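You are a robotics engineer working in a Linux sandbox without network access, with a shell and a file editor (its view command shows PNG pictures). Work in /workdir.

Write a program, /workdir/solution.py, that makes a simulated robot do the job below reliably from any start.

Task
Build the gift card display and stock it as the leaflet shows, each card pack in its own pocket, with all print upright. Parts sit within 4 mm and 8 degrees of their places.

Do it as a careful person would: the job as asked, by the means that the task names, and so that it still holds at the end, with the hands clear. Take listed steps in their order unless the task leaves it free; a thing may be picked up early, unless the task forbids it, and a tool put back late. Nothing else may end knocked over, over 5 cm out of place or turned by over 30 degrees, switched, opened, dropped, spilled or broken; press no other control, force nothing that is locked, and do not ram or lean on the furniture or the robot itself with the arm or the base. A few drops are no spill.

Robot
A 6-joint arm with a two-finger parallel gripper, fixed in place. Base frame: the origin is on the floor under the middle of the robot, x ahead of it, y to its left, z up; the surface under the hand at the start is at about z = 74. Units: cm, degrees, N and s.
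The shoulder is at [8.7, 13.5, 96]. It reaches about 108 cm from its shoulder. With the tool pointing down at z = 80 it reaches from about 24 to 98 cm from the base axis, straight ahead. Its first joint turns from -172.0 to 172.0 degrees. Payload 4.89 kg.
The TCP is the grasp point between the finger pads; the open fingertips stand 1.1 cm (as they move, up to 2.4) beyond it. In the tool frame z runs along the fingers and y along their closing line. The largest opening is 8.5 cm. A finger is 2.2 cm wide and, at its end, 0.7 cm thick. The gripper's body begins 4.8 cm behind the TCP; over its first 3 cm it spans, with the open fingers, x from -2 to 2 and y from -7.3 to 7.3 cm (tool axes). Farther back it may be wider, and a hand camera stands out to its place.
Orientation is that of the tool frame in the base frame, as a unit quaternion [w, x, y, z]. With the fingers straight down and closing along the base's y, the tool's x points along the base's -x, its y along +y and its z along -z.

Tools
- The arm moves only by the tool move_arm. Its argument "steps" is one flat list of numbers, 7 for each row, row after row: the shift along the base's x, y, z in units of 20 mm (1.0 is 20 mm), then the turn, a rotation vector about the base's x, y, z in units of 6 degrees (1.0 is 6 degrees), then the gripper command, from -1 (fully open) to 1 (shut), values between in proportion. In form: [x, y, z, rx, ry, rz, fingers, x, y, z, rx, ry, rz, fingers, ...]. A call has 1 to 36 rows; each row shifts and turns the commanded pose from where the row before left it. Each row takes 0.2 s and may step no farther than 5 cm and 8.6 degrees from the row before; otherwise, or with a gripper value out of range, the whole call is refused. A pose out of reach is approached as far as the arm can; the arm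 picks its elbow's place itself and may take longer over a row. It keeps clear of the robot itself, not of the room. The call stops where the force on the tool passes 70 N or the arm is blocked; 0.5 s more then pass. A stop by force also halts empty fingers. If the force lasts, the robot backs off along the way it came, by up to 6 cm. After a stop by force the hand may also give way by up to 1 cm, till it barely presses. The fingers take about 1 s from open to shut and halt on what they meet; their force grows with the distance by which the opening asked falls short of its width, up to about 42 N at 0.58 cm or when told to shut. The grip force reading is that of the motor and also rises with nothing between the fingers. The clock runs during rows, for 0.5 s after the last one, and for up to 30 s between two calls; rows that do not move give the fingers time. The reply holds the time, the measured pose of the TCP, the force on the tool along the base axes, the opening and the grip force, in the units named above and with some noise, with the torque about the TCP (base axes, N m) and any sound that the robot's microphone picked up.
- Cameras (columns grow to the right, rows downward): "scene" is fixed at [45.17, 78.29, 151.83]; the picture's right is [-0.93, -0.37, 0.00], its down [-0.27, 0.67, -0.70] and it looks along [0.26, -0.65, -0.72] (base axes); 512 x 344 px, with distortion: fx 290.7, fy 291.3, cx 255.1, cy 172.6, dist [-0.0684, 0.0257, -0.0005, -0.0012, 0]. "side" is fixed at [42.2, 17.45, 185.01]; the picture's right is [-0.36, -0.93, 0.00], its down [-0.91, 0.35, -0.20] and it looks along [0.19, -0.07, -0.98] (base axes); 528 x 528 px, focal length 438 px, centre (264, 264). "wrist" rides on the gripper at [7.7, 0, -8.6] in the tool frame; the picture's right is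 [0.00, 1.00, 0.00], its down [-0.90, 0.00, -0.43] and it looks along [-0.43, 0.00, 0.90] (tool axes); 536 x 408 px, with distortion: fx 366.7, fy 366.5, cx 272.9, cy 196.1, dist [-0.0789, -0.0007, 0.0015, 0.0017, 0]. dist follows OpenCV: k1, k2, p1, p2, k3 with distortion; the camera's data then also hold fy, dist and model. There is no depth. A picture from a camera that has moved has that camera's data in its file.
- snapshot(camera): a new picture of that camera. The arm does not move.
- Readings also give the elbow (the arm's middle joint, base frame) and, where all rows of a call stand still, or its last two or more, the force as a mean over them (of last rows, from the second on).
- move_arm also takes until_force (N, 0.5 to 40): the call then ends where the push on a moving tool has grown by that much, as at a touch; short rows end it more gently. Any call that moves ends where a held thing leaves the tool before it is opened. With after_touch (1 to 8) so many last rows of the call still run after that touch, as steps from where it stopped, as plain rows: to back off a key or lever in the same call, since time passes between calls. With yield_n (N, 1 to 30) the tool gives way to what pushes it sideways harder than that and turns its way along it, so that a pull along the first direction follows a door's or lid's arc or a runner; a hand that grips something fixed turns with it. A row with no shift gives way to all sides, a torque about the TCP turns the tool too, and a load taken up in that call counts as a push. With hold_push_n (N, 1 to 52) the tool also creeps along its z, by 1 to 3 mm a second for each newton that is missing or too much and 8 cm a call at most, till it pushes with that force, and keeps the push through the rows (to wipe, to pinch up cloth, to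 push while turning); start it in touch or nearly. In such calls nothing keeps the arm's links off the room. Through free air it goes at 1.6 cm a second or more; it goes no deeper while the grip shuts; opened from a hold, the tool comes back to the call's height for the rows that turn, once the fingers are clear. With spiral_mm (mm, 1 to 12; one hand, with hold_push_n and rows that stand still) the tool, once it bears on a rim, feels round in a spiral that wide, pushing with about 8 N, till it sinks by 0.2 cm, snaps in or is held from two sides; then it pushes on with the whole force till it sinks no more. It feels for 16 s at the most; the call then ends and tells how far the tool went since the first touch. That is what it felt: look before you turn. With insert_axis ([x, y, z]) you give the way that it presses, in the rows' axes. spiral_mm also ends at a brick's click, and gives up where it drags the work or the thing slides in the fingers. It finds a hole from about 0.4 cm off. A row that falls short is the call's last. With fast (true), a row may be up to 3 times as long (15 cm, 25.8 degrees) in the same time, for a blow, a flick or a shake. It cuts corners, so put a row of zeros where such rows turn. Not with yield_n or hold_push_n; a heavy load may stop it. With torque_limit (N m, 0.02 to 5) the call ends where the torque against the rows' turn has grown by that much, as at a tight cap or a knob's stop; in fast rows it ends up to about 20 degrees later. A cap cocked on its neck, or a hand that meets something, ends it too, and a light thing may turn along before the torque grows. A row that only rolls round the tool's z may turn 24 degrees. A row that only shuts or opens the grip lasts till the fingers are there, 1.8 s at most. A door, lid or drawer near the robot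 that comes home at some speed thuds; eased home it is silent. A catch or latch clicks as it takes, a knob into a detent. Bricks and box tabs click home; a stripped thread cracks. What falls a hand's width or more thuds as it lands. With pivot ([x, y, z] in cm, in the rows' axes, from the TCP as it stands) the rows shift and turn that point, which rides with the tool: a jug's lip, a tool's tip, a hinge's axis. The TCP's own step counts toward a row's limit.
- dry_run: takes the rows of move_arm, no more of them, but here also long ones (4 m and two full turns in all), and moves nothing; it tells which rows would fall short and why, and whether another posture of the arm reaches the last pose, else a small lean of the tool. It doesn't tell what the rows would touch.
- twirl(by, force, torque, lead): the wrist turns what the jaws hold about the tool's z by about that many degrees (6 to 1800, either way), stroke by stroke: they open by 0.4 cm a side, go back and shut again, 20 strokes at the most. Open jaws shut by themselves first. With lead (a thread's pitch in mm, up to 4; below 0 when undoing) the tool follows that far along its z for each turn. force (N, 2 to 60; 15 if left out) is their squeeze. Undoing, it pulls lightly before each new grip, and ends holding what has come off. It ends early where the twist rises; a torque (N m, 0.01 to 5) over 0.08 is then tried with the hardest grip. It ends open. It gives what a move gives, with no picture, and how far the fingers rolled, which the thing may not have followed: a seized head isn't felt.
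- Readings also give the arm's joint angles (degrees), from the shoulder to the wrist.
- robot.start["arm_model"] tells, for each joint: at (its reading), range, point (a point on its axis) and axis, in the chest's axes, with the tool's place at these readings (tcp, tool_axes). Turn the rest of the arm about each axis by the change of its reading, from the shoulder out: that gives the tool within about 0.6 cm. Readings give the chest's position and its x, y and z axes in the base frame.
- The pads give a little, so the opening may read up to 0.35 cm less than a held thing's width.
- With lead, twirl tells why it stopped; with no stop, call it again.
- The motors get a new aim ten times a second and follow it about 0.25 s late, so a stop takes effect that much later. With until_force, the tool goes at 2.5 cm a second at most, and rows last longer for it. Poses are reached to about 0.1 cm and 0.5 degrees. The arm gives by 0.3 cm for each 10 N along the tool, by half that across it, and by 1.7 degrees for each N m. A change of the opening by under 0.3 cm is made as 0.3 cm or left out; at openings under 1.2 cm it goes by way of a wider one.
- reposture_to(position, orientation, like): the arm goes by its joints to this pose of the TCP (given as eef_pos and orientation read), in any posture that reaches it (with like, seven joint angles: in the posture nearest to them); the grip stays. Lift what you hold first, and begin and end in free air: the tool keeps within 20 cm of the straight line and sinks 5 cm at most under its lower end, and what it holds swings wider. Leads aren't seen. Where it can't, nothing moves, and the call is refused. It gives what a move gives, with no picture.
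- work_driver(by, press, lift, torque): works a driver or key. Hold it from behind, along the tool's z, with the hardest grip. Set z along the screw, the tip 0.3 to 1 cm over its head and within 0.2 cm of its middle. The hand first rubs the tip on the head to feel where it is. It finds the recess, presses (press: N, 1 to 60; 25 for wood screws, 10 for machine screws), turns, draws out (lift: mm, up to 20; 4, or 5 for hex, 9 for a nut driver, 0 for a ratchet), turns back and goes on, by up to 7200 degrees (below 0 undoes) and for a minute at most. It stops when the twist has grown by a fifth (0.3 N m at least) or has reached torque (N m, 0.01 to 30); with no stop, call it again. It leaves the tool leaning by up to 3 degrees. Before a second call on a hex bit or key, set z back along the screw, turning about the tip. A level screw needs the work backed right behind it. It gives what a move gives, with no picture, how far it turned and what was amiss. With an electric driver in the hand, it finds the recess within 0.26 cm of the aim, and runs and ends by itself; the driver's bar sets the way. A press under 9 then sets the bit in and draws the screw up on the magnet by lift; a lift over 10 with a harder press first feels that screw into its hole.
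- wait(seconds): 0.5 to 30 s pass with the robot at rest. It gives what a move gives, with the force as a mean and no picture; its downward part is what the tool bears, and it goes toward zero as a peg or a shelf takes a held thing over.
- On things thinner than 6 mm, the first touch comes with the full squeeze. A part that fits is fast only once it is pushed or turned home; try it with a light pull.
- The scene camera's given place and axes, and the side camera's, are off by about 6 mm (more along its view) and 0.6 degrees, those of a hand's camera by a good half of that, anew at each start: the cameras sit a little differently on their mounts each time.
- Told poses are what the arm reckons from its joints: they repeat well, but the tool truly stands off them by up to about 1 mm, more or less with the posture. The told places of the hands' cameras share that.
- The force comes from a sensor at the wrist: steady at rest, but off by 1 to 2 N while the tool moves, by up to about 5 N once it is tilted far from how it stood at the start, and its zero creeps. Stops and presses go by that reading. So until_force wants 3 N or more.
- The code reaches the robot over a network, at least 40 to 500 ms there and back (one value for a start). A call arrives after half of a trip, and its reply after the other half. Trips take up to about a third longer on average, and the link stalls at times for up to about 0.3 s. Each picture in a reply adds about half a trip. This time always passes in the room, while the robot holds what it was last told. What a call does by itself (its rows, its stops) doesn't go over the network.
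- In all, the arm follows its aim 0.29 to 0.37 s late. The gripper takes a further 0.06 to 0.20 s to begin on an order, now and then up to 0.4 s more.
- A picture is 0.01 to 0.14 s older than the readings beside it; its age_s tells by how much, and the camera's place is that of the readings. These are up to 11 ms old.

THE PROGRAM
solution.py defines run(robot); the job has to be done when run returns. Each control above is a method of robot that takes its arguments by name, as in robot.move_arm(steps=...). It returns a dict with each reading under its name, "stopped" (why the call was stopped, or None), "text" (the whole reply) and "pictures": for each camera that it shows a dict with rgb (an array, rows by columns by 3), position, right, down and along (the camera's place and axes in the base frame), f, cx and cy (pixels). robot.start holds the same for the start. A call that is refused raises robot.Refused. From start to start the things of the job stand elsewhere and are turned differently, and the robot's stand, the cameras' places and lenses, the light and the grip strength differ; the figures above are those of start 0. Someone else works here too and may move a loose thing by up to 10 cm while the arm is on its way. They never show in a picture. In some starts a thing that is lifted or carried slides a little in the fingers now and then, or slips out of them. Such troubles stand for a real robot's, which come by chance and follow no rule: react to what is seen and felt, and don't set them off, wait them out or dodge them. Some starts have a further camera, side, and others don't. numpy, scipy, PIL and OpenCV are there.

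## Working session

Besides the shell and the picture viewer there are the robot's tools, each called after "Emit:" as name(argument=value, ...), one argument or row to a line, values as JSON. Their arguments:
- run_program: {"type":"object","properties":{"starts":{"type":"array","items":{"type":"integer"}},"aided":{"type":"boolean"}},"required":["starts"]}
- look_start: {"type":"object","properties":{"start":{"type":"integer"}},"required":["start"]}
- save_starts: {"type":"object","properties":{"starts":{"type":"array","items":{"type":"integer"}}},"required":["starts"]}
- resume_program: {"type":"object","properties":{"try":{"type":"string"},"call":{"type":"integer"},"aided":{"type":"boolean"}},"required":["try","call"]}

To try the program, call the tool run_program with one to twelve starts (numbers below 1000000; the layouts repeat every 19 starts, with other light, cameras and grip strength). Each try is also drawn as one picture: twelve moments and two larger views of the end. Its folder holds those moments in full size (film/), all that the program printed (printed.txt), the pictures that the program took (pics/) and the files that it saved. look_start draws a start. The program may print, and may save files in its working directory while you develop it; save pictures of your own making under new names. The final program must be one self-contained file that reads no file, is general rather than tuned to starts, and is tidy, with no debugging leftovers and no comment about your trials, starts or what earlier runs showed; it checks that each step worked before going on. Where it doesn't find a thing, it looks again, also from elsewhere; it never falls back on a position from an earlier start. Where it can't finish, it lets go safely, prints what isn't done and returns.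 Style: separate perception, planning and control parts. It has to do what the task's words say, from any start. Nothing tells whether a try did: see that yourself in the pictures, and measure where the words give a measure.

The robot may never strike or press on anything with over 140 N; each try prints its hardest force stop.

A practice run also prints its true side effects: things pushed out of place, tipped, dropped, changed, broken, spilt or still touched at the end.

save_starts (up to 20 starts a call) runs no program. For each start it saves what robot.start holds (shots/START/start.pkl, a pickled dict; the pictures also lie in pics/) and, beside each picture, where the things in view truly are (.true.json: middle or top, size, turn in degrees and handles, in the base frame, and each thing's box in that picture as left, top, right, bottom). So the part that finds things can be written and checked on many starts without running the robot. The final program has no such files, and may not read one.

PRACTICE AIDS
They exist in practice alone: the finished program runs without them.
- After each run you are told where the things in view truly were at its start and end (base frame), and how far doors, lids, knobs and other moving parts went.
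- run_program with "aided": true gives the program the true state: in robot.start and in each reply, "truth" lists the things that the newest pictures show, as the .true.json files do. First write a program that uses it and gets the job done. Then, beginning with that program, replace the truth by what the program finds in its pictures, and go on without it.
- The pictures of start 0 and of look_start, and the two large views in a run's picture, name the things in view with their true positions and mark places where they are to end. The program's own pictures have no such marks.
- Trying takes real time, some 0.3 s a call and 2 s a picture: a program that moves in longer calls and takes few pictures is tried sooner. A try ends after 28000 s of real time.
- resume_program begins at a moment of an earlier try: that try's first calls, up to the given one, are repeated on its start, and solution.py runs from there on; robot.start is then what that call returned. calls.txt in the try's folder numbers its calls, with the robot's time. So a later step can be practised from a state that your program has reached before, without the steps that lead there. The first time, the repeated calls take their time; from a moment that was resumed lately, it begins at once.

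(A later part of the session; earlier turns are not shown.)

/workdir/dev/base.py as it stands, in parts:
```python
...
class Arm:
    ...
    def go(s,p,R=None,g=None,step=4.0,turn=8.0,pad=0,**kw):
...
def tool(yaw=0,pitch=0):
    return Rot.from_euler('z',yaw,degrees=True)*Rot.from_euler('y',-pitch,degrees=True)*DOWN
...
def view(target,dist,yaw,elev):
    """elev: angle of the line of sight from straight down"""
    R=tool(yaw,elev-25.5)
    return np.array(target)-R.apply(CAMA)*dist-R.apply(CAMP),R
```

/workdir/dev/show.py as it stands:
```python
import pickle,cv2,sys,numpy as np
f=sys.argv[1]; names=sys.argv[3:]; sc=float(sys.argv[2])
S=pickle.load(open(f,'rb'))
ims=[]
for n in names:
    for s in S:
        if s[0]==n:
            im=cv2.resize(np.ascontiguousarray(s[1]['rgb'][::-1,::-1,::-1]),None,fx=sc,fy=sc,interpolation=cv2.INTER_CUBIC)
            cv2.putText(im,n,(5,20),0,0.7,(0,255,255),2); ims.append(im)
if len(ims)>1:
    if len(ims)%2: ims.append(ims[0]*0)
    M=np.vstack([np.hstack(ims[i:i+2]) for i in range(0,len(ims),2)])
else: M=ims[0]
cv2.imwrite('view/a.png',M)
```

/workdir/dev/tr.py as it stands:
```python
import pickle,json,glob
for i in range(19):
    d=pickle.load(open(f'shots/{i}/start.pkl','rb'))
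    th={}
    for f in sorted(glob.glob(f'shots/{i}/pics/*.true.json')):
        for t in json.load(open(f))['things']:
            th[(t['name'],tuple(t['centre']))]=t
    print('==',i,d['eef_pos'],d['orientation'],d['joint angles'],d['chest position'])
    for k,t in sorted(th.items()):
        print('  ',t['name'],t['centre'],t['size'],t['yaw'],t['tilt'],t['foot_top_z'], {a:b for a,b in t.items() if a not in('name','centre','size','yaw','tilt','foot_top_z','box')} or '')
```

View /workdir/view/a.png

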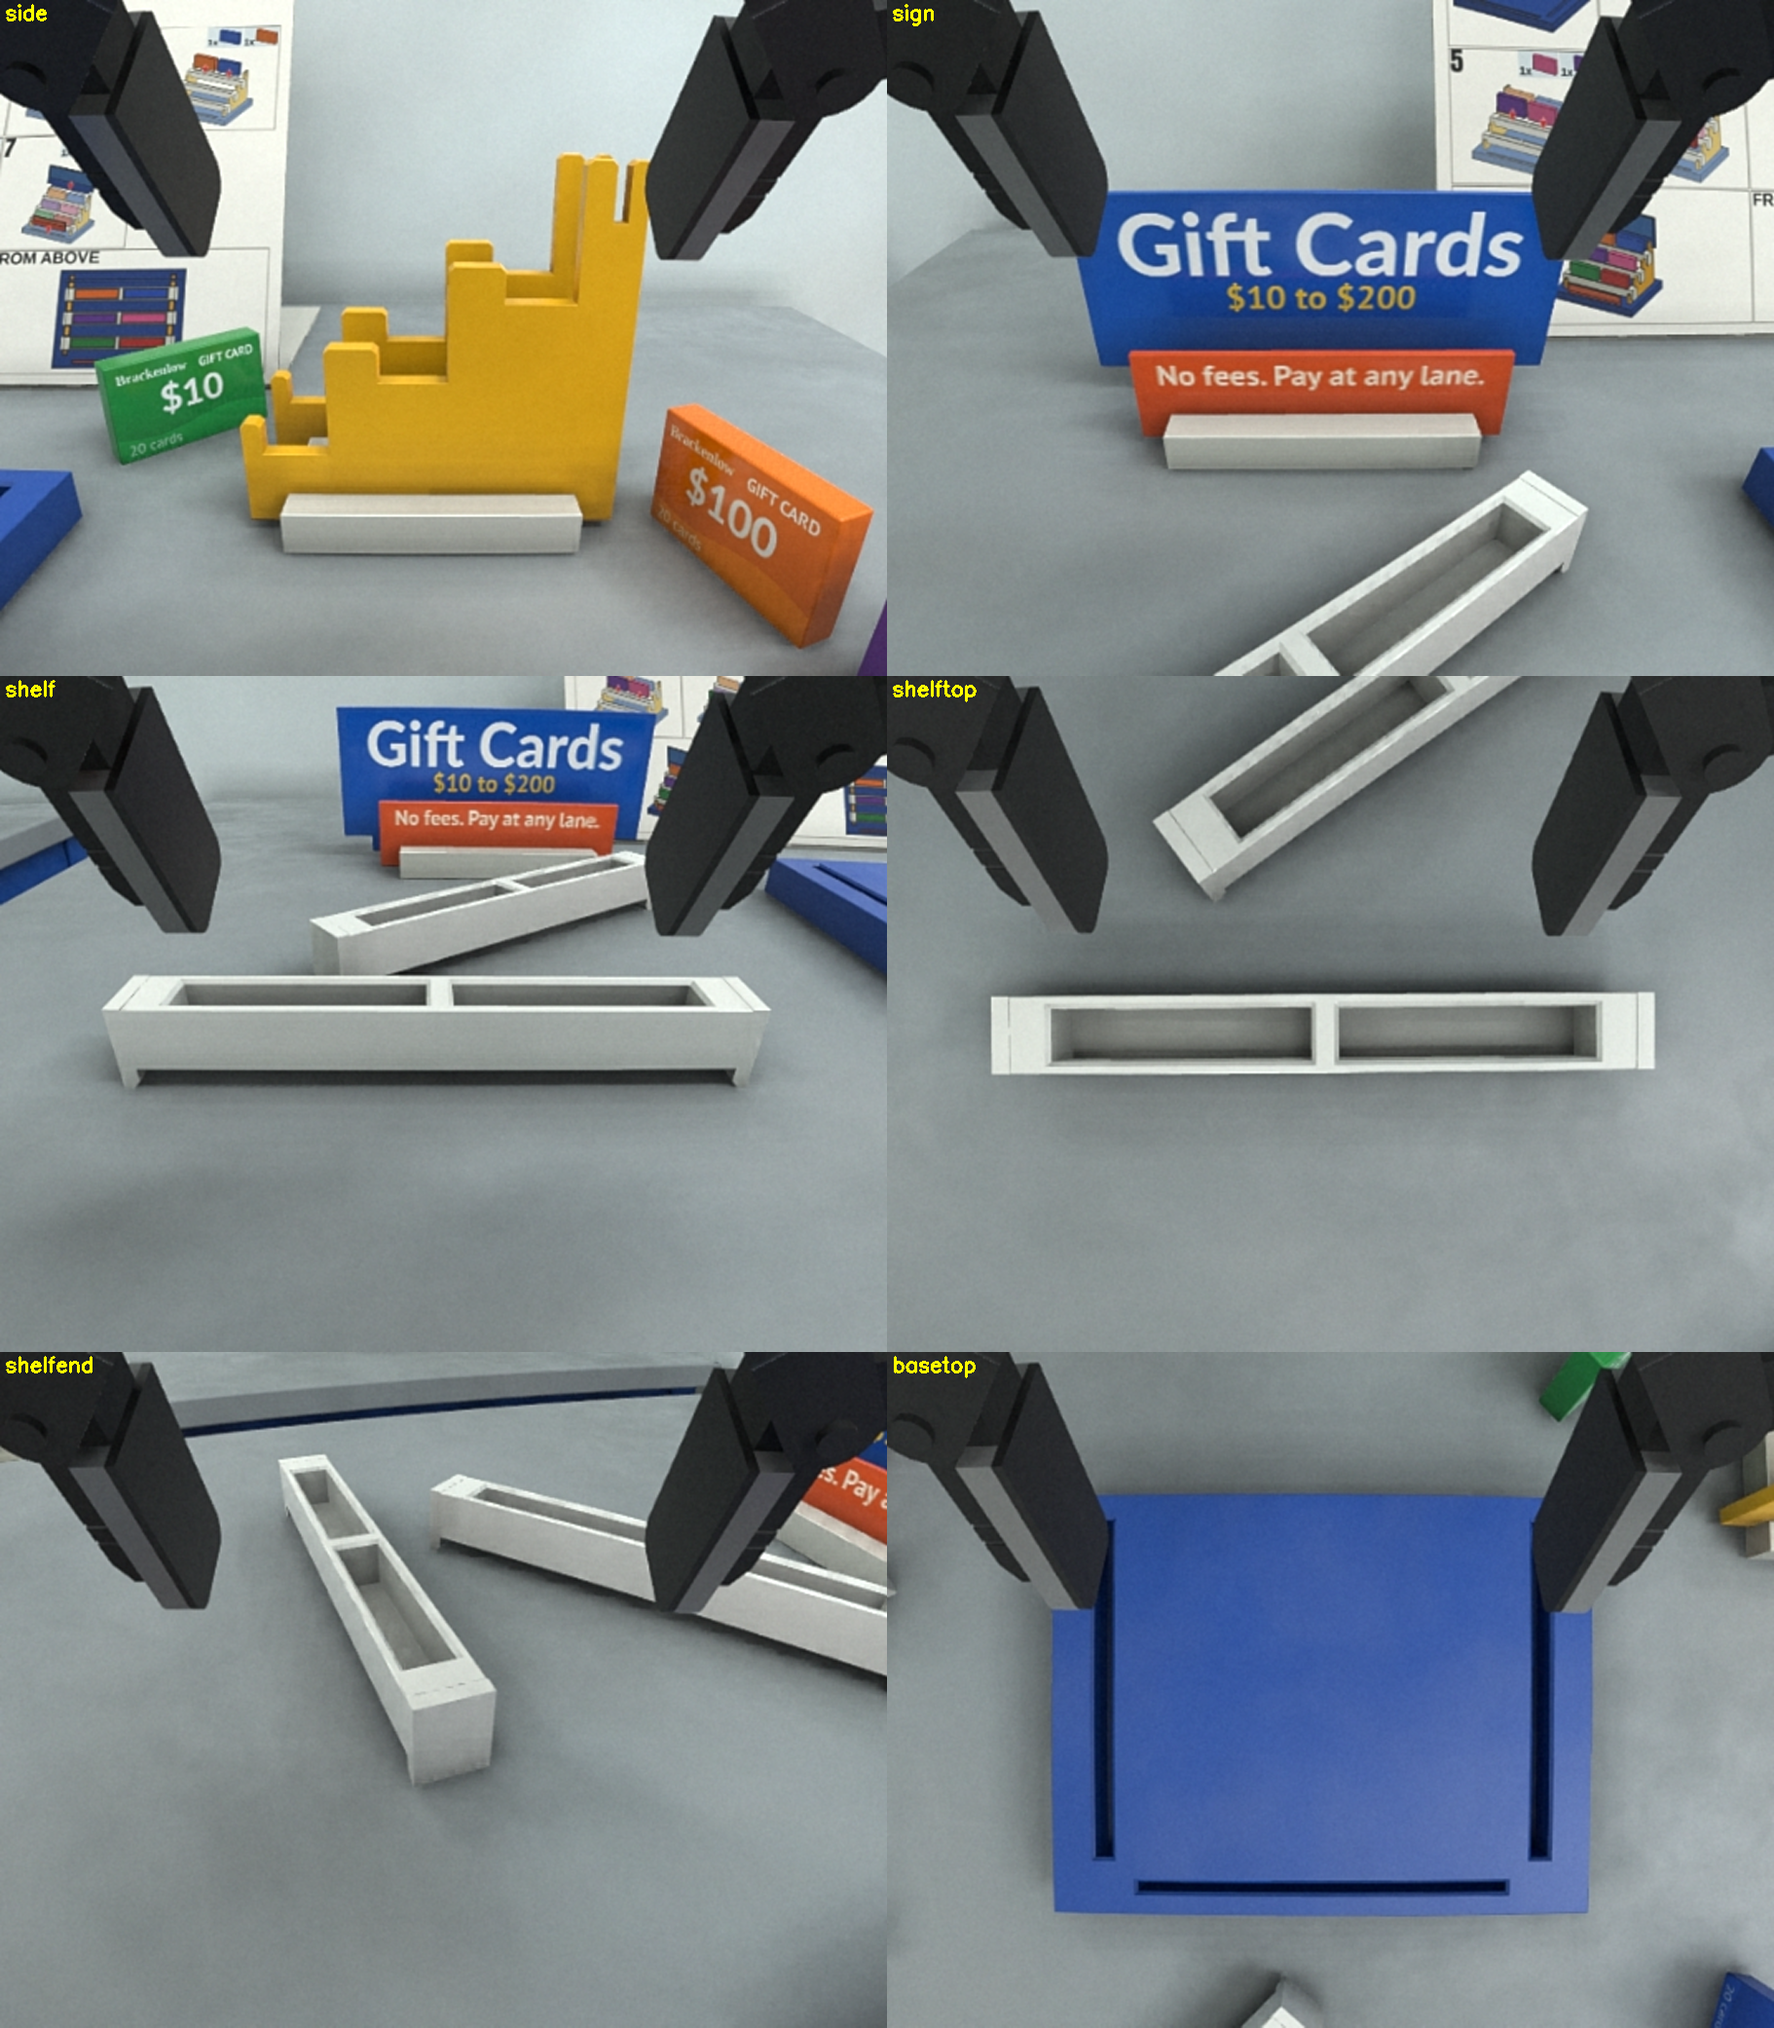

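```bash
cd /workdir; python3 dev/tr.py | grep -v "==" | awk '{print $(NF-2)}' | sort | uniq -c; cat dev/base.py > solution.py; cat >> solution.py <<'E'
def run(robot):
    a=Arm(robot)
    shots=[]
    def snap(name,cam='wrist'):
        a.go(a.p,pad=2)
        r=robot.snapshot(camera=cam)
        shots.append((name,r['pictures'][cam],r.get('truth'),a.r['eef_pos'],a.r['orientation'],a.r['width'],a.r['joint angles']))
    a.go([60,5,108])
    B=[72.5,7,76.6]
    for yaw in [0,60,120,170]:
        a.go(*view(B,32,yaw,15)); snap(f'base{yaw}')
    a.go(*view(B,32,60,15))
    for yaw in [-60,-120]:
        a.go(*view(B,32,yaw,15)); snap(f'base{yaw}')
    a.go(*view(B,50,0,25)); snap('basefar')
    a.go(*view(B,32,0,50)); snap('baselow')
    a.go(*view([64.5,16,76.6],16.5,0,15)); snap('cornerL')
    a.go(*view([64.5,-2,76.6],16.5,0,15)); snap('cornerR')
    a.go(*view([80,17,76.6],16.5,0,15)); snap('cornerBL')
    a.go(*view([80,-3,76.6],16.5,0,15)); snap('cornerBR')
    a.go([70,0,100],tool())
    a.go(*view([82.2,-21.1,83],20,0,80)); snap('side0')
    a.go(*view([82.2,-26,86],16,0,85)); snap('side1')
    a.go(*view([82.2,-21.1,82],23,0,70)); snap('side2')
    a.go(*view([82.2,-17,80],20,0,60)); snap('side3')
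    a.go([75,-20,103],tool())
    a.go(*view([84.7,-21.1,84],24,0,10)); snap('sidetop')
    a.go(*view([82.2,-21.1,84],24,-90,25)); snap('sidetop90')
    a.go(*view([82.2,-19,80],24,-80,55)); snap('sideend')
    a.go([75,-10,103],tool())
    a.go([75,30,103],tool())
    a.go(*view([88,38.3,79],26,0,25)); snap('signtop')
    a.go(*view([89,30,78],21,35,55)); snap('signend')
    a.go([75,30,103],tool())
    a.go(*view([89,46,78],21,-35,55)); snap('signend2')
    a.go([75,40,100],tool())
    a.go(*view([59.9,36,77],15.5,0,15)); snap('shelfA')
    a.go(*view([59.9,49,77],15.5,0,15)); snap('shelfB')
    a.go(*view([59.9,49,76],17,0,65)); snap('shelfC')
    a.go([55,20,100],tool())
    a.go(*view([54,-14.4,77],20,77,50)); snap('packA')
    a.go([55,-14,100],tool())
    a.go(*view([54,-14.4,77],20,-103,50)); snap('packB')
    a.go([55,0,105],tool())
    a.go([52,52,122],tool(-22)); snap('gripF','scene')
    a.go([52,52,122],tool(68)); snap('gripS','scene');snap('open')
    for g in [0,0.3,0.5,0.7,1]:
        a.go(a.p,g=g,pad=4); snap(f'grip{g}','scene'); snap(f'fing{g}')
    pickle.dump(shots,open('ex2.pkl','wb'))
E
```

```text
    248 0
     19 2
```

Emit:
run_program(
  starts=[0],
  aided=true,
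)

```text
start 0: the program ran to its end; ended at 181 s after 125 calls; force stops 0; side effects: none; picture: runs/004_start0/film.png
truly, at the start (base frame, cm): stepped side middle [82.2, -21.1, 81.9], turned -90.0 degrees; stepped side middle [87.2, -21.1, 81.9], turned -90.0 degrees; card shelf middle [49.7, 15.5, 75.6], turned 137.0 degrees; card shelf middle [59.9, 42.7, 75.6], turned -89.0 degrees; card shelf middle [72.6, 38.7, 75.6], turned 127.0 degrees; green card pack middle [90.4, -7.6, 76.7], turned -47.0 degrees; red card pack middle [67.6, -25.5, 76.7], turned -79.0 degrees; purple card pack middle [71.5, -38.2, 76.7], turned 85.0 degrees; pink card pack middle [61.3, -27.4, 76.7], turned 122.0 degrees; orange card pack middle [79.1, -33.1, 76.7], turned -162.0 degrees; blue card pack middle [54.0, -14.4, 76.7], turned -13.0 degrees; orange strip middle [86.0, 38.3, 76.8], turned -90.0 degrees; header sign middle [90.3, 38.4, 79.8], turned -90.0 degrees; display base middle [72.5, 7.0, 75.3], turned -90.0 degrees; side rack middle [84.7, -21.1, 75.0], turned -90.0 degrees
truly, at the end (base frame, cm): stepped side middle [82.2, -21.1, 81.9], turned -90.0 degrees; stepped side middle [87.2, -21.1, 81.9], turned -90.0 degrees; card shelf middle [49.7, 15.5, 75.6], turned 137.0 degrees; card shelf middle [55.4, 36.4, 75.6], turned -89.0 degrees; card shelf middle [72.6, 38.7, 75.6], turned 127.0 degrees; green card pack middle [90.4, -7.6, 76.7], turned -47.0 degrees; red card pack middle [67.6, -25.5, 76.7], turned -79.0 degrees; purple card pack middle [71.5, -38.2, 76.7], turned 85.0 degrees; pink card pack middle [61.3, -27.4, 76.7], turned 122.0 degrees; orange card pack middle [79.1, -33.1, 76.7], turned -162.0 degrees; blue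 card pack middle [54.0, -14.4, 76.7], turned -13.0 degrees; orange strip middle [86.0, 38.3, 76.8], turned -90.0 degrees; header sign middle [90.3, 38.4, 79.8], turned -90.0 degrees
, 28.7, 0.0, 42.5, 71.8, 89.8, -30.1] 0.8
move [ 52.  52. 122.] -> [51.35, 52.16, 121.79] [0.005, -0.558, 0.83, 0.002] None [-0.2, 0.5, 0.5] 8.51 [] [37.7, 28.7, 0.0, 42.5, 71.8, 89.8, -30.1] 0.9
move [ 52.  52. 122.] -> [51.35, 52.16, 121.79] [0.005, -0.558, 0.83, 0.002] None [-0.4, 0.3, 0.7] 4.25 [] [37.7, 28.7, 0.0, 42.5, 71.8, 89.8, -30.1] 1.3
move [ 52.  52. 122.] -> [51.35, 52.16, 121.79] [0.005, -0.558, 0.83, 0.002] None [-0.2, 0.1, 0.6] 4.25 [] [37.7, 28.7, 0.0, 42.5, 71.8, 89.8, -30.1] 0.8
move [ 52.  52. 122.] -> [51.35, 52.16, 121.79] [0.005, -0.558, 0.83, 0.002] None [-0.2, 0.4, 0.8] 4.25 [] [37.7, 28.7, 0.0, 42.5, 71.8, 89.8, -30.1] 0.8
move [ 52.  52. 122.] -> [51.35, 52.16, 121.79] [0.005, -0.558, 0.83, 0.002] None [0.0, 0.3, 0.7] 2.97 [] [37.7, 28.7, 0.0, 42.5, 71.8, 89.8, -30.1] 1.2
move [ 52.  52. 122.] -> [51.35, 52.16, 121.79] [0.005, -0.558, 0.83, 0.002] None [-0.4, 0.2, 0.5] 2.97 [] [37.7, 28.7, 0.0, 42.5, 71.8, 89.8, -30.1] 0.8
move [ 52.  52. 122.] -> [51.35, 52.16, 121.79] [0.005, -0.558, 0.83, 0.002] None [-0.4, 0.1, 0.4] 2.97 [] [37.7, 28.7, 0.0, 42.5, 71.8, 89.8, -30.1] 0.8
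move [ 52.  52. 122.] -> [51.35, 52.16, 121.79] [0.005, -0.558, 0.83, 0.002] None [-0.4, 0.3, 0.7] 2.16 [] [37.7, 28.7, 0.0, 42.5, 71.8, 89.8, -30.1] 1.2
move [ 52.  52. 122.] -> [51.35, 52.16, 121.79] [0.005, -0.558, 0.83, 0.002] None [0.0, 0.4, 0.5] 2.16 [] [37.7, 28.7, 0.0, 42.5, 71.8, 89.8, -30.1] 0.8
move [ 52.  52. 122.] -> [51.35, 52.16, 121.79] [0.005, -0.558, 0.83, 0.002] None [-0.1, 0.6, 0.3] 2.16 [] [37.7, 28.7, 0.0, 42.5, 71.8, 89.8, -30.1] 0.9
move [ 52.  52. 122.] -> [51.35, 52.16, 121.79] [0.005, -0.558, 0.83, 0.002] None [-0.4, 0.2, 0.4] 1.23 [] [37.7, 28.7, 0.0, 42.5, 71.8, 89.8, -30.1] 1.1
move [ 52.  52. 122.] -> [51.35, 52.16, 121.79] [0.005, -0.558, 0.83, 0.002] None [-0.4, 0.4, 0.7] 1.23 [] [37.7, 28.7, 0.0, 42.5, 71.8, 89.8, -30.1] 0.8
move [ 52.  52. 122.] -> [51.35, 52.16, 121.79] [0.005, -0.558, 0.83, 0.002] None [-0.2, 0.3, 0.9] 1.23 [] [37.7, 28.7, 0.0, 42.5, 71.8, 89.8, -30.1] 0.9
move [ 52.  52. 122.] -> [51.35, 52.16, 121.79] [0.005, -0.558, 0.83, 0.002] None [-0.2, 0.4, 0.5] 0.0 [] [37.7, 28.7, 0.0, 42.5, 71.8, 89.8, -30.1] 1.5
move [ 52.  52. 122.] -> [51.35, 52.16, 121.79] [0.005, -0.558, 0.83, 0.002] None [0.0, 0.3, 0.5] 0.0 [] [37.7, 28.7, 0.0, 42.5, 71.8, 89.8, -30.1] 0.9
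move [ 52.  52. 122.] -> [51.35, 52.16, 121.79] [0.005, -0.558, 0.83, 0.002] None [-0.2, 0.4, 0.7] 0.0 [] [37.7, 28.7, 0.0, 42.5, 71.8, 89.8, -30.1] 0.9
```

```bash
cd /workdir; cut -c1-200 runs/004_start0/printed.txt | awk 'NR%1==0' | head -76; python3 dev/show.py runs/004_start0/ex2.pkl 1.7 side0 side1 side3 sidetop sidetop90 sideend
```

```text
move [ 60.   5. 108.] -> [59.98, 5.03, 107.99] [-0.001, 0.0, 1.0, -0.001] None [0.4, 0.4, 0.3] 8.51 [] [-8.9, 5.2, 0.0, 93.8, 99.0, 90.1, -8.9] 0.9
move [70.22  7.   97.65] -> [70.22, 7.01, 97.6] [-0.091, 0.0, 0.996, 0.0] None [-0.4, -0.4, 0.4] 8.51 [] [-5.4, 28.1, 0.0, 77.1, 94.8, 91.0, -5.3] 1.0
move [70.22  7.   97.65] -> [70.2, 6.98, 97.61] [-0.091, 0.0, 0.996, 0.0] None [-0.6, -0.4, 0.0] 8.51 [] [-5.4, 28.0, 0.0, 77.3, 94.9, 91.0, -5.3] 0.9
move [71.36  5.03 97.65] -> [71.34, 4.94, 97.6] [-0.079, -0.497, 0.863, -0.044] None [-1.1, 0.7, 0.5] 8.51 [] [-4.0, 27.2, 0.0, 80.0, 102.4, 99.3, -63.5] 1.4
move [71.36  5.03 97.65] -> [71.35, 4.97, 97.6] [-0.079, -0.496, 0.864, -0.045] None [-1.3, 0.8, 0.4] 8.51 [] [-4.0, 27.2, 0.0, 80.0, 102.4, 99.3, -63.3] 1.0
move [73.64  5.03 97.65] -> [73.61, 4.93, 97.61] [0.046, 0.863, -0.497, 0.078] None [-1.0, -0.1, -0.4] 8.51 [] [-4.1, 25.2, 0.0, 85.8, 116.8, 98.6, -124.6] 1.4
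move [73.64  5.03 97.65] -> [73.62, 4.93, 97.62] [0.045, 0.862, -0.498, 0.078] None [-0.9, 0.1, -0.3] 8.51 [] [-4.1, 25.2, 0.0, 85.8, 116.9, 98.6, -124.5] 0.8
move [74.74  6.6  97.65] -> [74.74, 6.65, 97.64] [0.01, 0.992, -0.086, 0.091] None [0.3, -0.6, 1.0] 8.51 [] [-5.3, 24.2, 0.0, 88.5, 123.2, 91.0, -175.5] 1.4
move [74.74  6.6  97.65] -> [74.73, 6.65, 97.64] [0.009, 0.992, -0.087, 0.091] None [-0.1, -0.5, 1.1] 8.51 [] [-5.3, 24.2, 0.0, 88.5, 123.2, 91.0, -175.4] 0.8
move [71.36  5.03 97.65] -> [71.39, 5.03, 97.6] [-0.079, -0.497, 0.863, -0.048] None [-1.0, -0.1, 0.9] 8.51 [] [-3.8, 27.2, 0.0, 80.1, 102.7, 99.6, -63.3] 2.1
move [71.36  8.97 97.65] -> [71.33, 9.05, 97.59] [-0.079, 0.499, 0.862, 0.046] None [0.4, 0.7, 0.4] 8.51 [] [-7.0, 26.5, 0.0, 80.6, 100.8, 81.6, 52.8] 2.4
move [71.36  8.97 97.65] -> [71.33, 9.07, 97.57] [-0.079, 0.499, 0.862, 0.045] None [0.8, 0.5, 0.8] 8.51 [] [-7.0, 26.5, 0.0, 80.6, 100.7, 81.7, 52.8] 0.8
move [73.64  8.97 97.65] -> [73.58, 9.07, 97.62] [-0.047, 0.863, 0.497, 0.08] None [0.5, 0.2, 0.3] 8.51 [] [-7.2, 24.5, 0.0, 86.4, 115.0, 80.2, 113.2] 1.4
move [73.64  8.97 97.65] -> [73.59, 9.07, 97.6] [-0.047, 0.862, 0.498, 0.079] None [0.5, 0.0, -0.2] 8.51 [] [-7.2, 24.5, 0.0, 86.4, 115.0, 80.2, 113.1] 0.8
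move [ 58.99   7.   113.25] -> [58.82, 7.15, 113.15] [-0.003, -0.001, 1.0, 0.0] None [0.0, -0.1, 0.1] 8.51 [] [-6.8, 3.5, 0.0, 88.0, 91.2, 90.0, -7.0] 2.3
move [ 58.99   7.   113.25] -> [58.84, 7.15, 113.13] [-0.004, -0.001, 1.0, 0.0] None [0.7, 0.0, -0.3] 8.51 [] [-6.8, 3.5, 0.0, 88.0, 91.2, 90.1, -6.9] 1.1
move [58.56  7.   92.54] -> [58.46, 7.16, 92.43] [0.213, 0.0, 0.977, 0.002] None [0.7, -0.4, 0.7] 8.51 [] [-8.6, 5.8, 0.0, 129.8, 159.9, 86.3, -7.7] 1.2
move [58.56  7.   92.54] -> [58.46, 7.16, 92.41] [0.213, 0.001, 0.977, 0.001] None [0.5, -0.3, 0.7] 8.51 [] [-8.6, 5.8, 0.0, 129.8, 159.9, 86.3, -7.7] 0.8
move [66.23 16.   82.68] -> [66.09, 16.14, 82.58] [-0.092, 0.002, 0.996, 0.0] None [-0.4, -0.3, 0.2] 8.51 [] [2.4, 33.8, 0.0, 92.4, 115.6, 89.5, 2.5] 1.2
move [66.23 16.   82.68] -> [66.09, 16.13, 82.58] [-0.09, 0.001, 0.996, 0.001] None [-0.8, -0.3, 0.2] 8.51 [] [2.4, 33.7, 0.0, 92.5, 115.9, 89.5, 2.5] 0.8
move [66.23 -2.   82.68] -> [66.09, -1.85, 82.6] [-0.09, 0.001, 0.996, 0.002] None [-0.2, -0.1, 0.6] 8.51 [] [-13.7, 31.6, 0.0, 96.3, 117.7, 92.2, -13.4] 1.1
move [66.23 -2.   82.68] -> [66.09, -1.83, 82.6] [-0.091, 0.001, 0.996, 0.001] None [-0.4, 0.0, -0.1] 8.51 [] [-13.7, 31.6, 0.0, 96.3, 117.7, 92.3, -13.3] 1.0
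move [81.73 17.   82.68] -> [81.59, 17.13, 82.59] [-0.091, 0.001, 0.996, 0.0] None [0.4, -0.3, 0.2] 8.51 [] [2.6, 53.1, 0.0, 56.8, 99.4, 89.5, 2.7] 1.4
move [81.73 17.   82.68] -> [81.59, 17.11, 82.57] [-0.09, 0.002, 0.996, 0.001] None [0.1, -0.5, -0.2] 8.51 [] [2.6, 53.0, 0.0, 57.0, 99.6, 89.4, 2.7] 0.8
move [81.73 -3.   82.68] -> [81.58, -2.93, 82.57] [-0.091, 0.001, 0.996, 0.002] None [-0.3, 0.3, 0.1] 8.51 [] [-11.8, 50.4, 0.0, 61.9, 102.2, 91.9, -11.5] 1.1
move [81.73 -3.   82.68] -> [81.58, -2.88, 82.57] [-0.091, 0.001, 0.996, 0.001] None [-0.4, 0.3, 0.8] 8.51 [] [-11.8, 50.5, 0.0, 62.0, 102.2, 92.0, -11.4] 0.8
move [ 70.   0. 100.] -> [69.82, 0.15, 99.89] [0.002, 0.002, 1.0, -0.002] None [0.5, 0.7, 1.1] 8.51 [] [-11.9, 20.5, 0.0, 86.9, 107.7, 90.1, -11.7] 1.2
move [ 73.98 -21.1   87.75] -> [73.76, -20.99, 87.71] [0.458, 0.002, 0.889, 0.001] None [1.9, 0.8, -1.4] 8.51 [] [-38.4, 38.2, 0.0, 115.0, 200.9, 59.6, -24.4] 1.4
move [ 73.98 -21.1   87.75] -> [73.78, -20.98, 87.68] [0.459, 0.002, 0.889, 0.002] None [1.7, 0.7, -1.3] 8.51 [] [-38.4, 38.3, 0.0, 114.9, 201.0, 59.6, -24.4] 0.8
move [ 77.58 -26.    89.66] -> [77.38, -25.79, 89.62] [0.495, 0.001, 0.869, 0.0] None [2.0, 0.7, -2.0] 8.51 [] [-40.7, 42.2, 0.0, 106.4, 200.6, 55.9, -23.5] 0.8
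move [ 77.58 -26.    89.66] -> [77.41, -25.84, 89.64] [0.495, 0.002, 0.869, -0.001] None [1.6, 0.9, -1.5] 8.51 [] [-40.7, 42.2, 0.0, 106.3, 200.7, 56.0, -23.5] 1.1
move [ 72.11 -21.1   89.13] -> [71.86, -20.91, 89.0] [0.38, -0.003, 0.925, -0.001] None [1.9, -0.2, -1.4] 8.51 [] [-37.8, 30.6, 0.0, 115.4, 184.0, 64.5, -29.2] 0.8
move [ 72.11 -21.1   89.13] -> [71.87, -20.96, 89.04] [0.379, -0.001, 0.926, 0.001] None [1.0, -0.1, -1.1] 8.51 [] [-37.8, 30.5, 0.0, 115.3, 183.6, 64.4, -29.0] 0.9
move [ 76.1  -17.    87.27] -> [75.87, -16.89, 87.24] [0.298, -0.001, 0.955, 0.0] None [0.4, 0.3, -0.9] 8.51 [] [-30.0, 32.7, 0.0, 106.7, 170.3, 73.4, -25.6] 0.8
move [ 76.1  -17.    87.27] -> [75.85, -16.91, 87.24] [0.298, -0.002, 0.955, 0.0] None [0.8, 0.3, -1.1] 8.51 [] [-30.0, 32.7, 0.0, 106.8, 170.3, 73.4, -25.6] 1.0
move [ 75. -20. 103.] -> [74.83, -19.85, 102.92] [0.001, -0.002, 1.0, 0.002] None [0.8, 0.5, 0.2] 8.51 [] [-27.0, 30.4, 0.0, 67.7, 98.1, 89.8, -27.1] 1.1
move [ 85.65 -21.1   97.29] -> [85.08, -20.92, 97.33] [-0.128, -0.001, 0.992, -0.001] None [-0.5, 0.8, 0.3] 8.51 [] [-22.6, 67.9, 0.0, 5.6, 60.0, 95.7, -22.0] 0.9
move [ 85.65 -21.1   97.29] -> [85.04, -20.92, 97.34] [-0.128, -0.001, 0.992, 0.0] None [0.2, 0.8, 0.9] 8.51 [] [-22.6, 67.9, 0.0, 5.6, 59.9, 95.6, -22.0] 1.0
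move [ 82.2  -18.58  97.08] -> [81.55, -18.38, 97.14] [-0.001, 0.706, 0.708, 0.0] None [-0.3, -0.3, 0.1] 8.51 [] [-23.6, 41.2, 0.0, 58.5, 99.5, 90.0, 66.3] 2.0
move [ 82.2  -18.58  97.08] -> [81.55, -18.39, 97.15] [-0.001, 0.706, 0.708, 0.0] None [-0.4, -0.2, -0.1] 8.51 [] [-23.6, 41.2, 0.0, 58.4, 99.5, 90.0, 66.2] 1.0
move [ 80.69 -10.41  90.07] -> [80.0, -10.23, 90.09] [0.198, 0.621, 0.74, -0.167] None [-2.4, 0.2, 0.6] 8.51 [] [-9.4, 39.4, 0.0, 80.8, 130.9, 118.3, 67.9] 1.0
move [ 80.69 -10.41  90.07] -> [80.04, -10.22, 90.11] [0.198, 0.621, 0.74, -0.167] None [-3.1, 0.0, 0.0] 8.51 [] [-9.3, 39.4, 0.0, 80.7, 130.8, 118.3, 68.0] 0.8
move [ 75. -10. 103.] -> [74.27, -9.74, 103.14] [0.006, -0.001, 1.0, 0.0] None [0.4, 0.2, 0.6] 8.51 [] [-19.4, 26.2, 0.0, 74.0, 100.8, 89.8, -19.6] 2.1
move [ 75.  30. 103.] -> [74.27, 30.23, 103.13] [0.006, -0.001, 1.0, -0.002] None [-0.3, 0.8, 0.6] 8.51 [] [13.6, 34.7, 0.0, 60.8, 96.1, 90.3, 13.6] 1.8
move [84.64 38.3  93.9 ] -> [83.85, 38.48, 93.92] [0.003, -0.001, 1.0, -0.002] None [-0.7, 0.1, 0.7] 8.51 [] [17.5, 59.3, 0.0, 30.2, 89.7, 90.3, 17.4] 1.2
move [84.64 38.3  93.9 ] -> [83.86, 38.46, 93.96] [0.004, -0.001, 1.0, -0.002] None [-0.8, 0.2, 0.9] 8.51 [] [17.5, 59.2, 0.0, 30.3, 89.8, 90.3, 17.4] 0.8
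move [83.87 26.41 86.35] -> [83.18, 26.57, 86.43] [0.247, -0.291, 0.921, 0.076] None [2.7, 0.8, -0.6] 8.51 [] [5.3, 43.0, 0.0, 85.1, 154.7, 75.8, -26.4] 1.1
move [83.87 26.41 86.35] -> [83.23, 26.57, 86.47] [0.246, -0.291, 0.921, 0.077] None [2.7, 1.6, -0.1] 8.51 [] [5.3, 43.0, 0.0, 84.9, 154.6, 75.8, -26.3] 0.9
move [ 75.  30. 103.] -> [74.29, 30.21, 103.09] [0.006, -0.001, 1.0, 0.0] None [0.1, 0.6, 0.8] 8.51 [] [13.6, 34.6, 0.0, 61.0, 96.3, 90.2, 13.5] 1.2
move [83.87 49.59 86.35] -> [83.11, 49.78, 86.38] [0.249, 0.291, 0.92, -0.08] None [-1.8, -0.3, -0.2] 8.51 [] [31.5, 66.2, 0.0, 35.8, 114.9, 117.6, 63.4] 1.2
move [83.87 49.59 86.35] -> [83.11, 49.77, 86.38] [0.249, 0.29, 0.921, -0.079] None [-1.9, -0.3, -0.1] 8.51 [] [31.5, 66.1, 0.0, 36.0, 115.2, 117.6, 63.3] 1.1
move [ 75.  40. 100.] -> [74.24, 40.22, 100.05] [0.005, 0.0, 1.0, 0.001] None [0.2, 1.4, 0.3] 8.51 [] [20.8, 42.6, 0.0, 52.0, 95.2, 90.1, 20.8] 1.2
move [61.89 36.   82.11] -> [61.22, 36.24, 82.17] [-0.086, 0.0, 0.996, 0.001] None [0.1, 0.7, 0.8] 8.51 [] [20.2, 37.6, 0.0, 86.6, 114.9, 86.5, 19.9] 1.2
move [61.89 36.   82.11] -> [61.23, 36.24, 82.17] [-0.087, 0.0, 0.996, 0.001] None [-0.6, 0.5, 0.8] 8.51 [] [20.2, 37.7, 0.0, 86.5, 114.8, 86.5, 19.9] 1.0
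move [61.89 49.   82.11] -> [61.19, 49.16, 82.09] [-0.087, 0.0, 0.996, -0.001] None [-0.4, -0.3, 1.2] 8.51 [] [29.6, 46.9, 0.0, 69.8, 107.9, 85.2, 29.3] 1.0
move [61.89 49.   82.11] -> [61.21, 49.14, 82.12] [-0.086, 0.0, 0.996, 0.001] None [0.3, -0.7, 1.0] 8.51 [] [29.6, 46.8, 0.0, 69.9, 108.1, 85.1, 29.2] 0.8
move [55.9  49.   81.45] -> [55.17, 49.19, 81.51] [0.342, 0.002, 0.94, 0.001] None [1.0, 0.8, 0.3] 8.51 [] [42.6, 41.7, 0.0, 105.5, 178.9, 115.8, 35.5] 1.3
move [55.9  49.   81.45] -> [55.19, 49.21, 81.47] [0.342, 0.003, 0.94, 0.0] None [1.0, 0.8, 0.0] 8.51 [] [42.7, 41.8, 0.0, 105.4, 178.8, 115.8, 35.5] 0.9
move [ 55.  20. 100.] -> [54.27, 20.18, 100.02] [0.005, -0.002, 1.0, 0.001] None [-0.4, 0.8, 0.4] 8.51 [] [7.8, 5.1, 0.0, 106.2, 111.8, 89.9, 7.7] 1.4
move [ 52.93 -19.03  85.22] -> [52.18, -18.86, 85.24] [0.173, -0.607, 0.764, 0.135] None [3.4, 1.6, 0.1] 8.51 [] [-48.2, 17.1, 0.0, 116.2, 118.2, 69.5, -128.0] 1.5
move [ 52.93 -19.03  85.22] -> [52.18, -18.82, 85.25] [0.171, -0.607, 0.765, 0.134] None [3.3, 1.4, 0.3] 8.51 [] [-48.1, 17.0, 0.0, 116.2, 118.4, 69.6, -127.7] 0.9
move [ 55. -14. 100.] -> [54.27, -13.77, 100.0] [0.007, 0.0, 1.0, -0.001] None [-0.4, 0.9, 0.2] 8.51 [] [-31.6, 2.1, 0.0, 109.4, 112.3, 89.7, -31.5] 1.7
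move [55.07 -9.77 85.22] -> [54.31, -9.61, 85.14] [0.136, 0.764, 0.607, -0.169] None [-2.1, -0.5, 1.5] 8.51 [] [-14.9, 17.9, 0.0, 121.0, 139.9, 115.1, 88.0] 1.9
move [55.07 -9.77 85.22] -> [54.29, -9.63, 85.16] [0.136, 0.764, 0.608, -0.171] None [-2.3, -0.2, 0.8] 8.51 [] [-14.9, 17.9, 0.0, 121.0, 139.8, 115.1, 87.9] 1.0
move [ 55.   0. 105.] -> [54.28, 0.21, 104.9] [0.005, 0.001, 1.0, -0.001] None [0.2, -0.2, 0.7] 8.51 [] [-15.9, -2.6, 0.0, 106.6, 104.6, 89.9, -15.9] 2.0
move [ 52.  52. 122.] -> [51.37, 52.16, 121.8] [0.006, 0.19, 0.982, -0.003] None [0.2, 0.8, 0.0] 8.51 [] [38.1, 29.2, 0.0, 41.6, 71.0, 90.7, 60.0] 2.4
move [ 52.  52. 122.] -> [51.36, 52.17, 121.81] [0.006, 0.19, 0.982, -0.003] None [-0.4, 0.8, 0.9] 8.51 [] [38.1, 29.2, 0.0, 41.6, 71.0, 90.7, 60.0] 1.4
move [ 52.  52. 122.] -> [51.35, 52.16, 121.8] [0.005, -0.558, 0.83, 0.002] None [-0.1, 0.3, 0.6] 8.51 [] [37.7, 28.7, 0.0, 42.5, 71.8, 89.8, -30.2] 1.8
move [ 52.  52. 122.] -> [51.35, 52.16, 121.79] [0.005, -0.558, 0.83, 0.002] None [-0.1, 0.6, 0.7] 8.51 [] [37.7, 28.7, 0.0, 42.5, 71.8, 89.8, -30.1] 0.8
move [ 52.  52. 122.] -> [51.35, 52.16, 121.79] [0.005, -0.558, 0.83, 0.002] None [-0.2, 0.5, 0.5] 8.51 [] [37.7, 28.7, 0.0, 42.5, 71.8, 89.8, -30.1] 0.9
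move [ 52.  52. 122.] -> [51.35, 52.16, 121.79] [0.005, -0.558, 0.83, 0.002] None [-0.4, 0.3, 0.7] 4.25 [] [37.7, 28.7, 0.0, 42.5, 71.8, 89.8, -30.1] 1.3
move [ 52.  52. 122.] -> [51.35, 52.16, 121.79] [0.005, -0.558, 0.83, 0.002] None [-0.2, 0.1, 0.6] 4.25 [] [37.7, 28.7, 0.0, 42.5, 71.8, 89.8, -30.1] 0.8
move [ 52.  52. 122.] -> [51.35, 52.16, 121.79] [0.005, -0.558, 0.83, 0.002] None [-0.2, 0.4, 0.8] 4.25 [] [37.7, 28.7, 0.0, 42.5, 71.8, 89.8, -30.1] 0.8
move [ 52.  52. 122.] -> [51.35, 52.16, 121.79] [0.005, -0.558, 0.83, 0.002] None [0.0, 0.3, 0.7] 2.97 [] [37.7, 28.7, 0.0, 42.5, 71.8, 89.8, -30.1] 1.2
move [ 52.  52. 122.] -> [51.35, 52.16, 121.79] [0.005, -0.558, 0.83, 0.002] None [-0.4, 0.2, 0.5] 2.97 [] [37.7, 28.7, 0.0, 42.5, 71.8, 89.8, -30.1] 0.8
move [ 52.  52. 122.] -> [51.35, 52.16, 121.79] [0.005, -0.558, 0.83, 0.002] None [-0.4, 0.1, 0.4] 2.97 [] [37.7, 28.7, 0.0, 42.5, 71.8, 89.8, -30.1] 0.8
```

View /workdir/view/a.png

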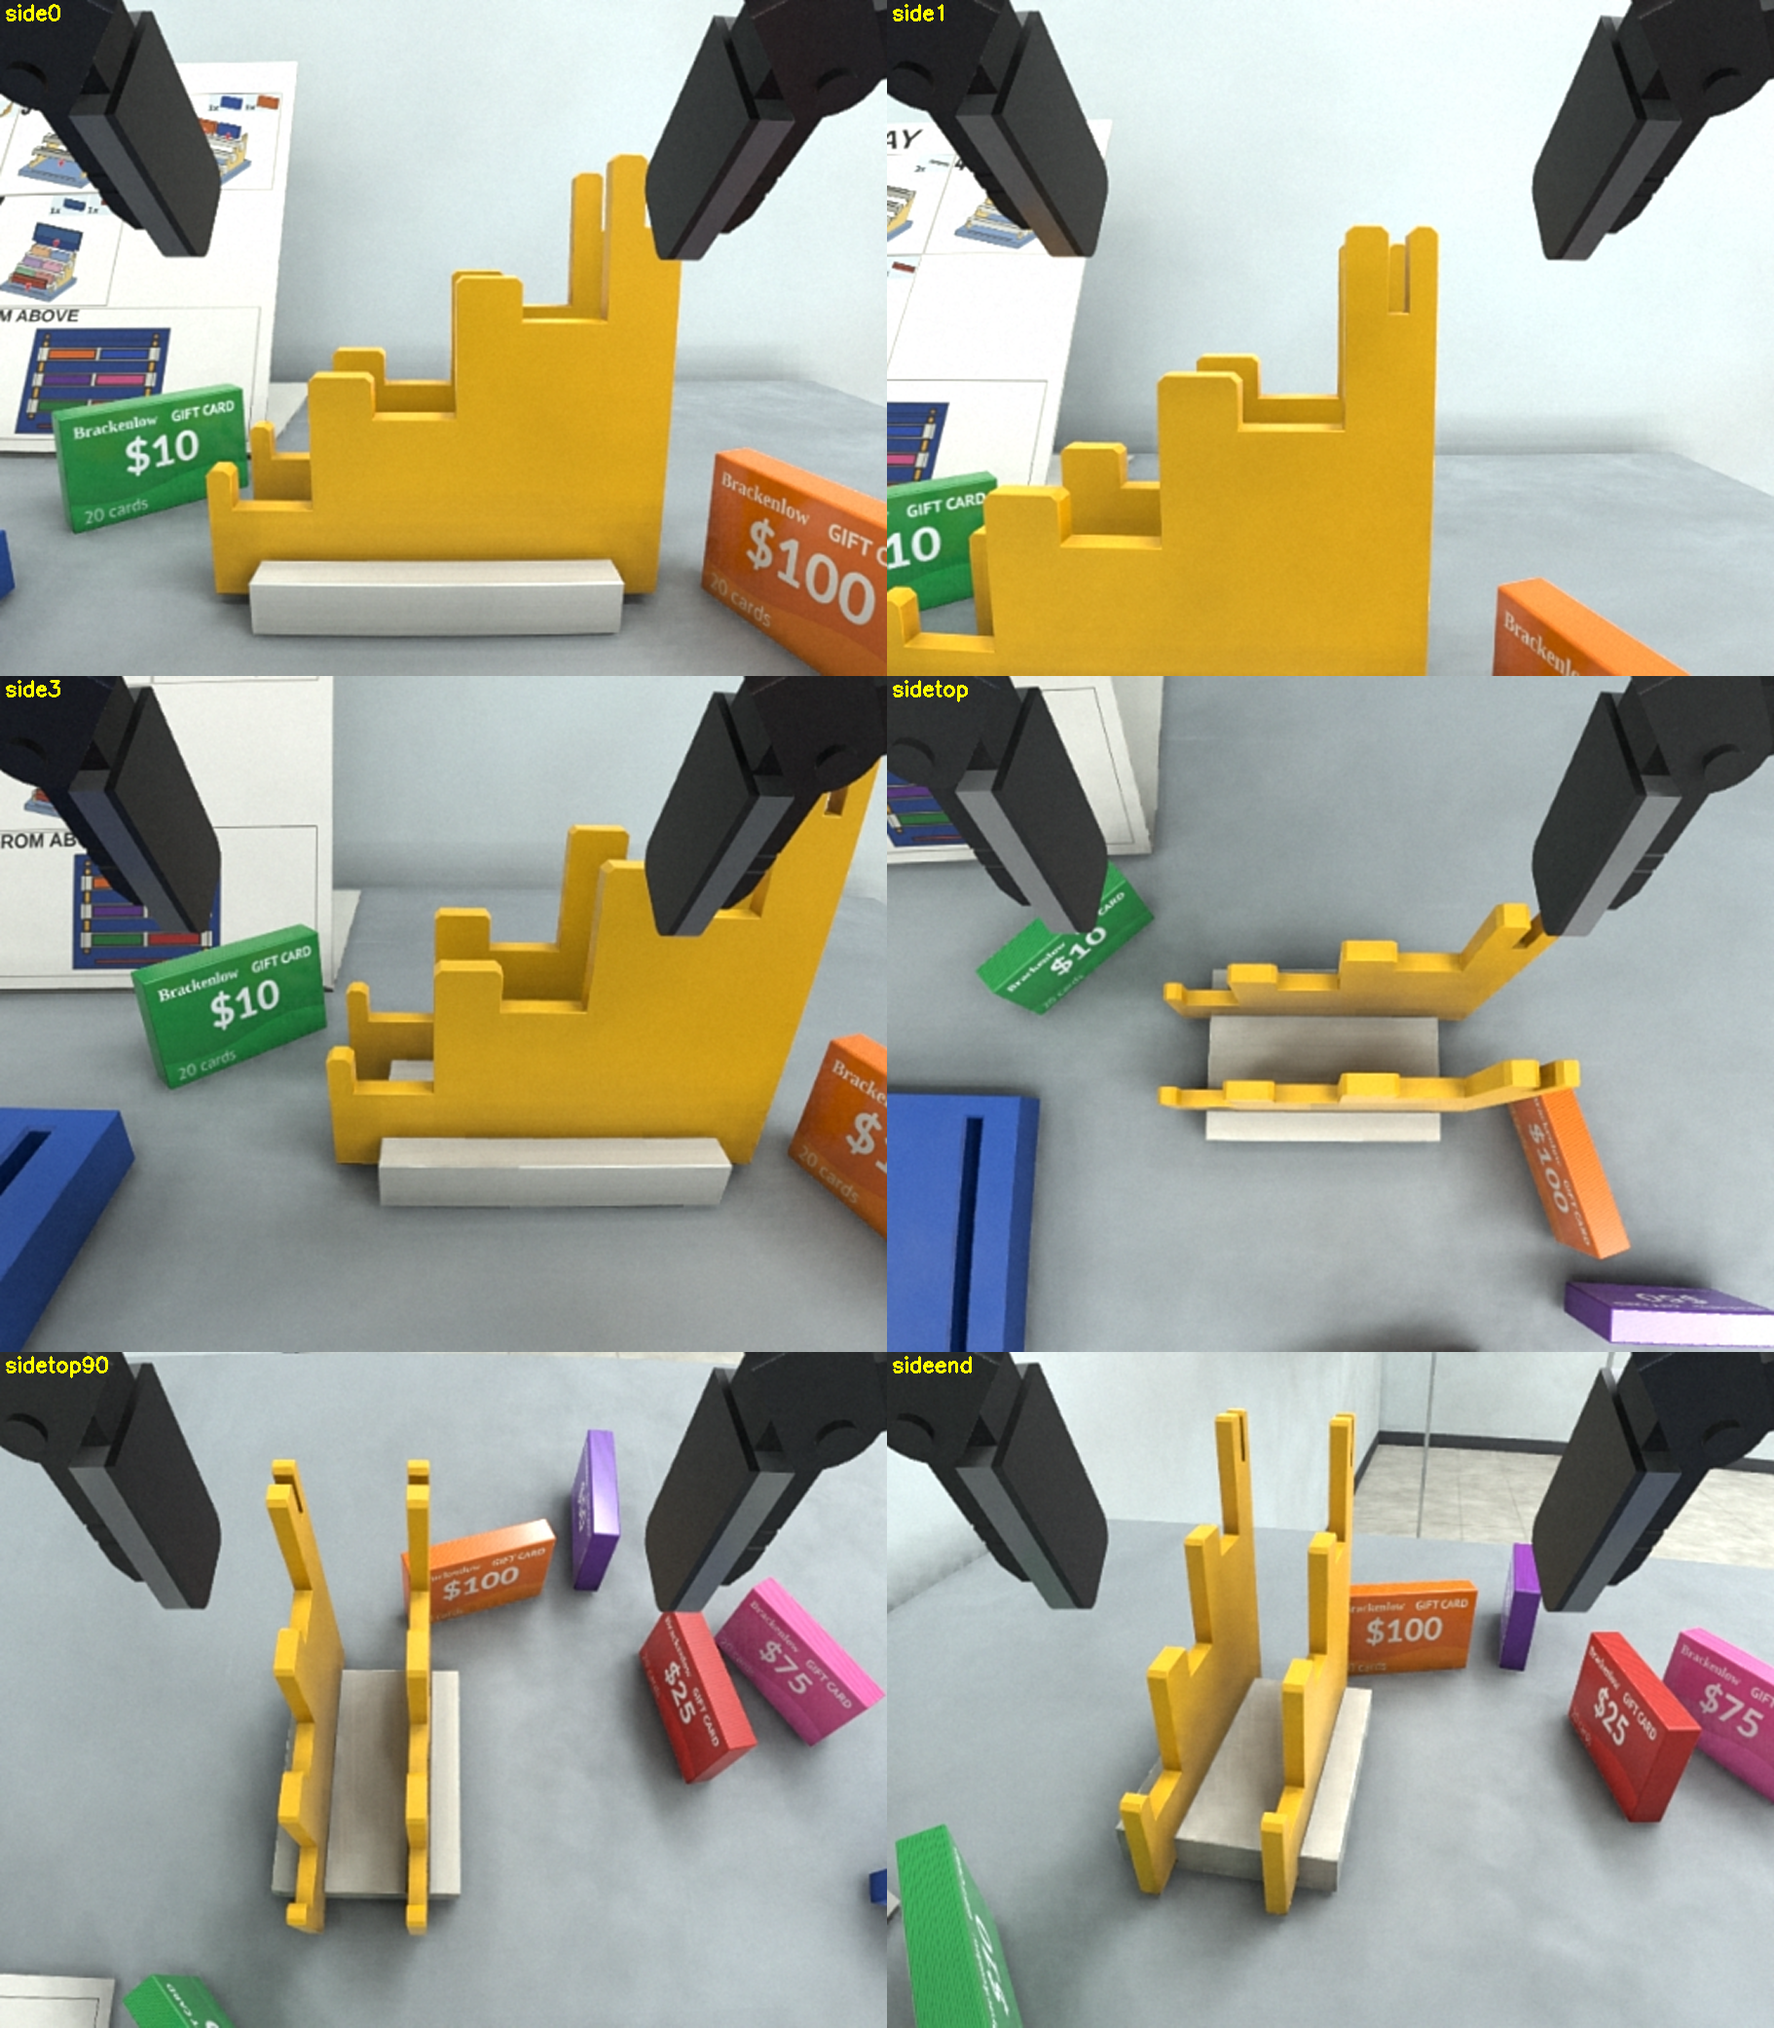

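```bash
cd /workdir; python3 dev/show.py runs/004_start0/ex2.pkl 1.5 cornerL signtop signend signend2 packA packB shelfA fing0.7; cp view/a.png view/b.png; python3 - <<'E'
import pickle,cv2,numpy as np
S=pickle.load(open('runs/004_start0/ex2.pkl','rb'))
d={s[0]:s for s in S}
ims=[cv2.resize(np.ascontiguousarray(d[n][1]['rgb'][0:260,100:400,::-1]),None,fx=2,fy=2,interpolation=cv2.INTER_CUBIC) for n in ['gripF','gripS','grip0','grip0.5','grip0.7','grip1']]
M=np.vstack([np.hstack(ims[:3]),np.hstack(ims[3:])])
M=(255*(M/255.)**0.6).astype(np.uint8)
cv2.imwrite('view/a.png',M)
E
```

```text
(no output)
```

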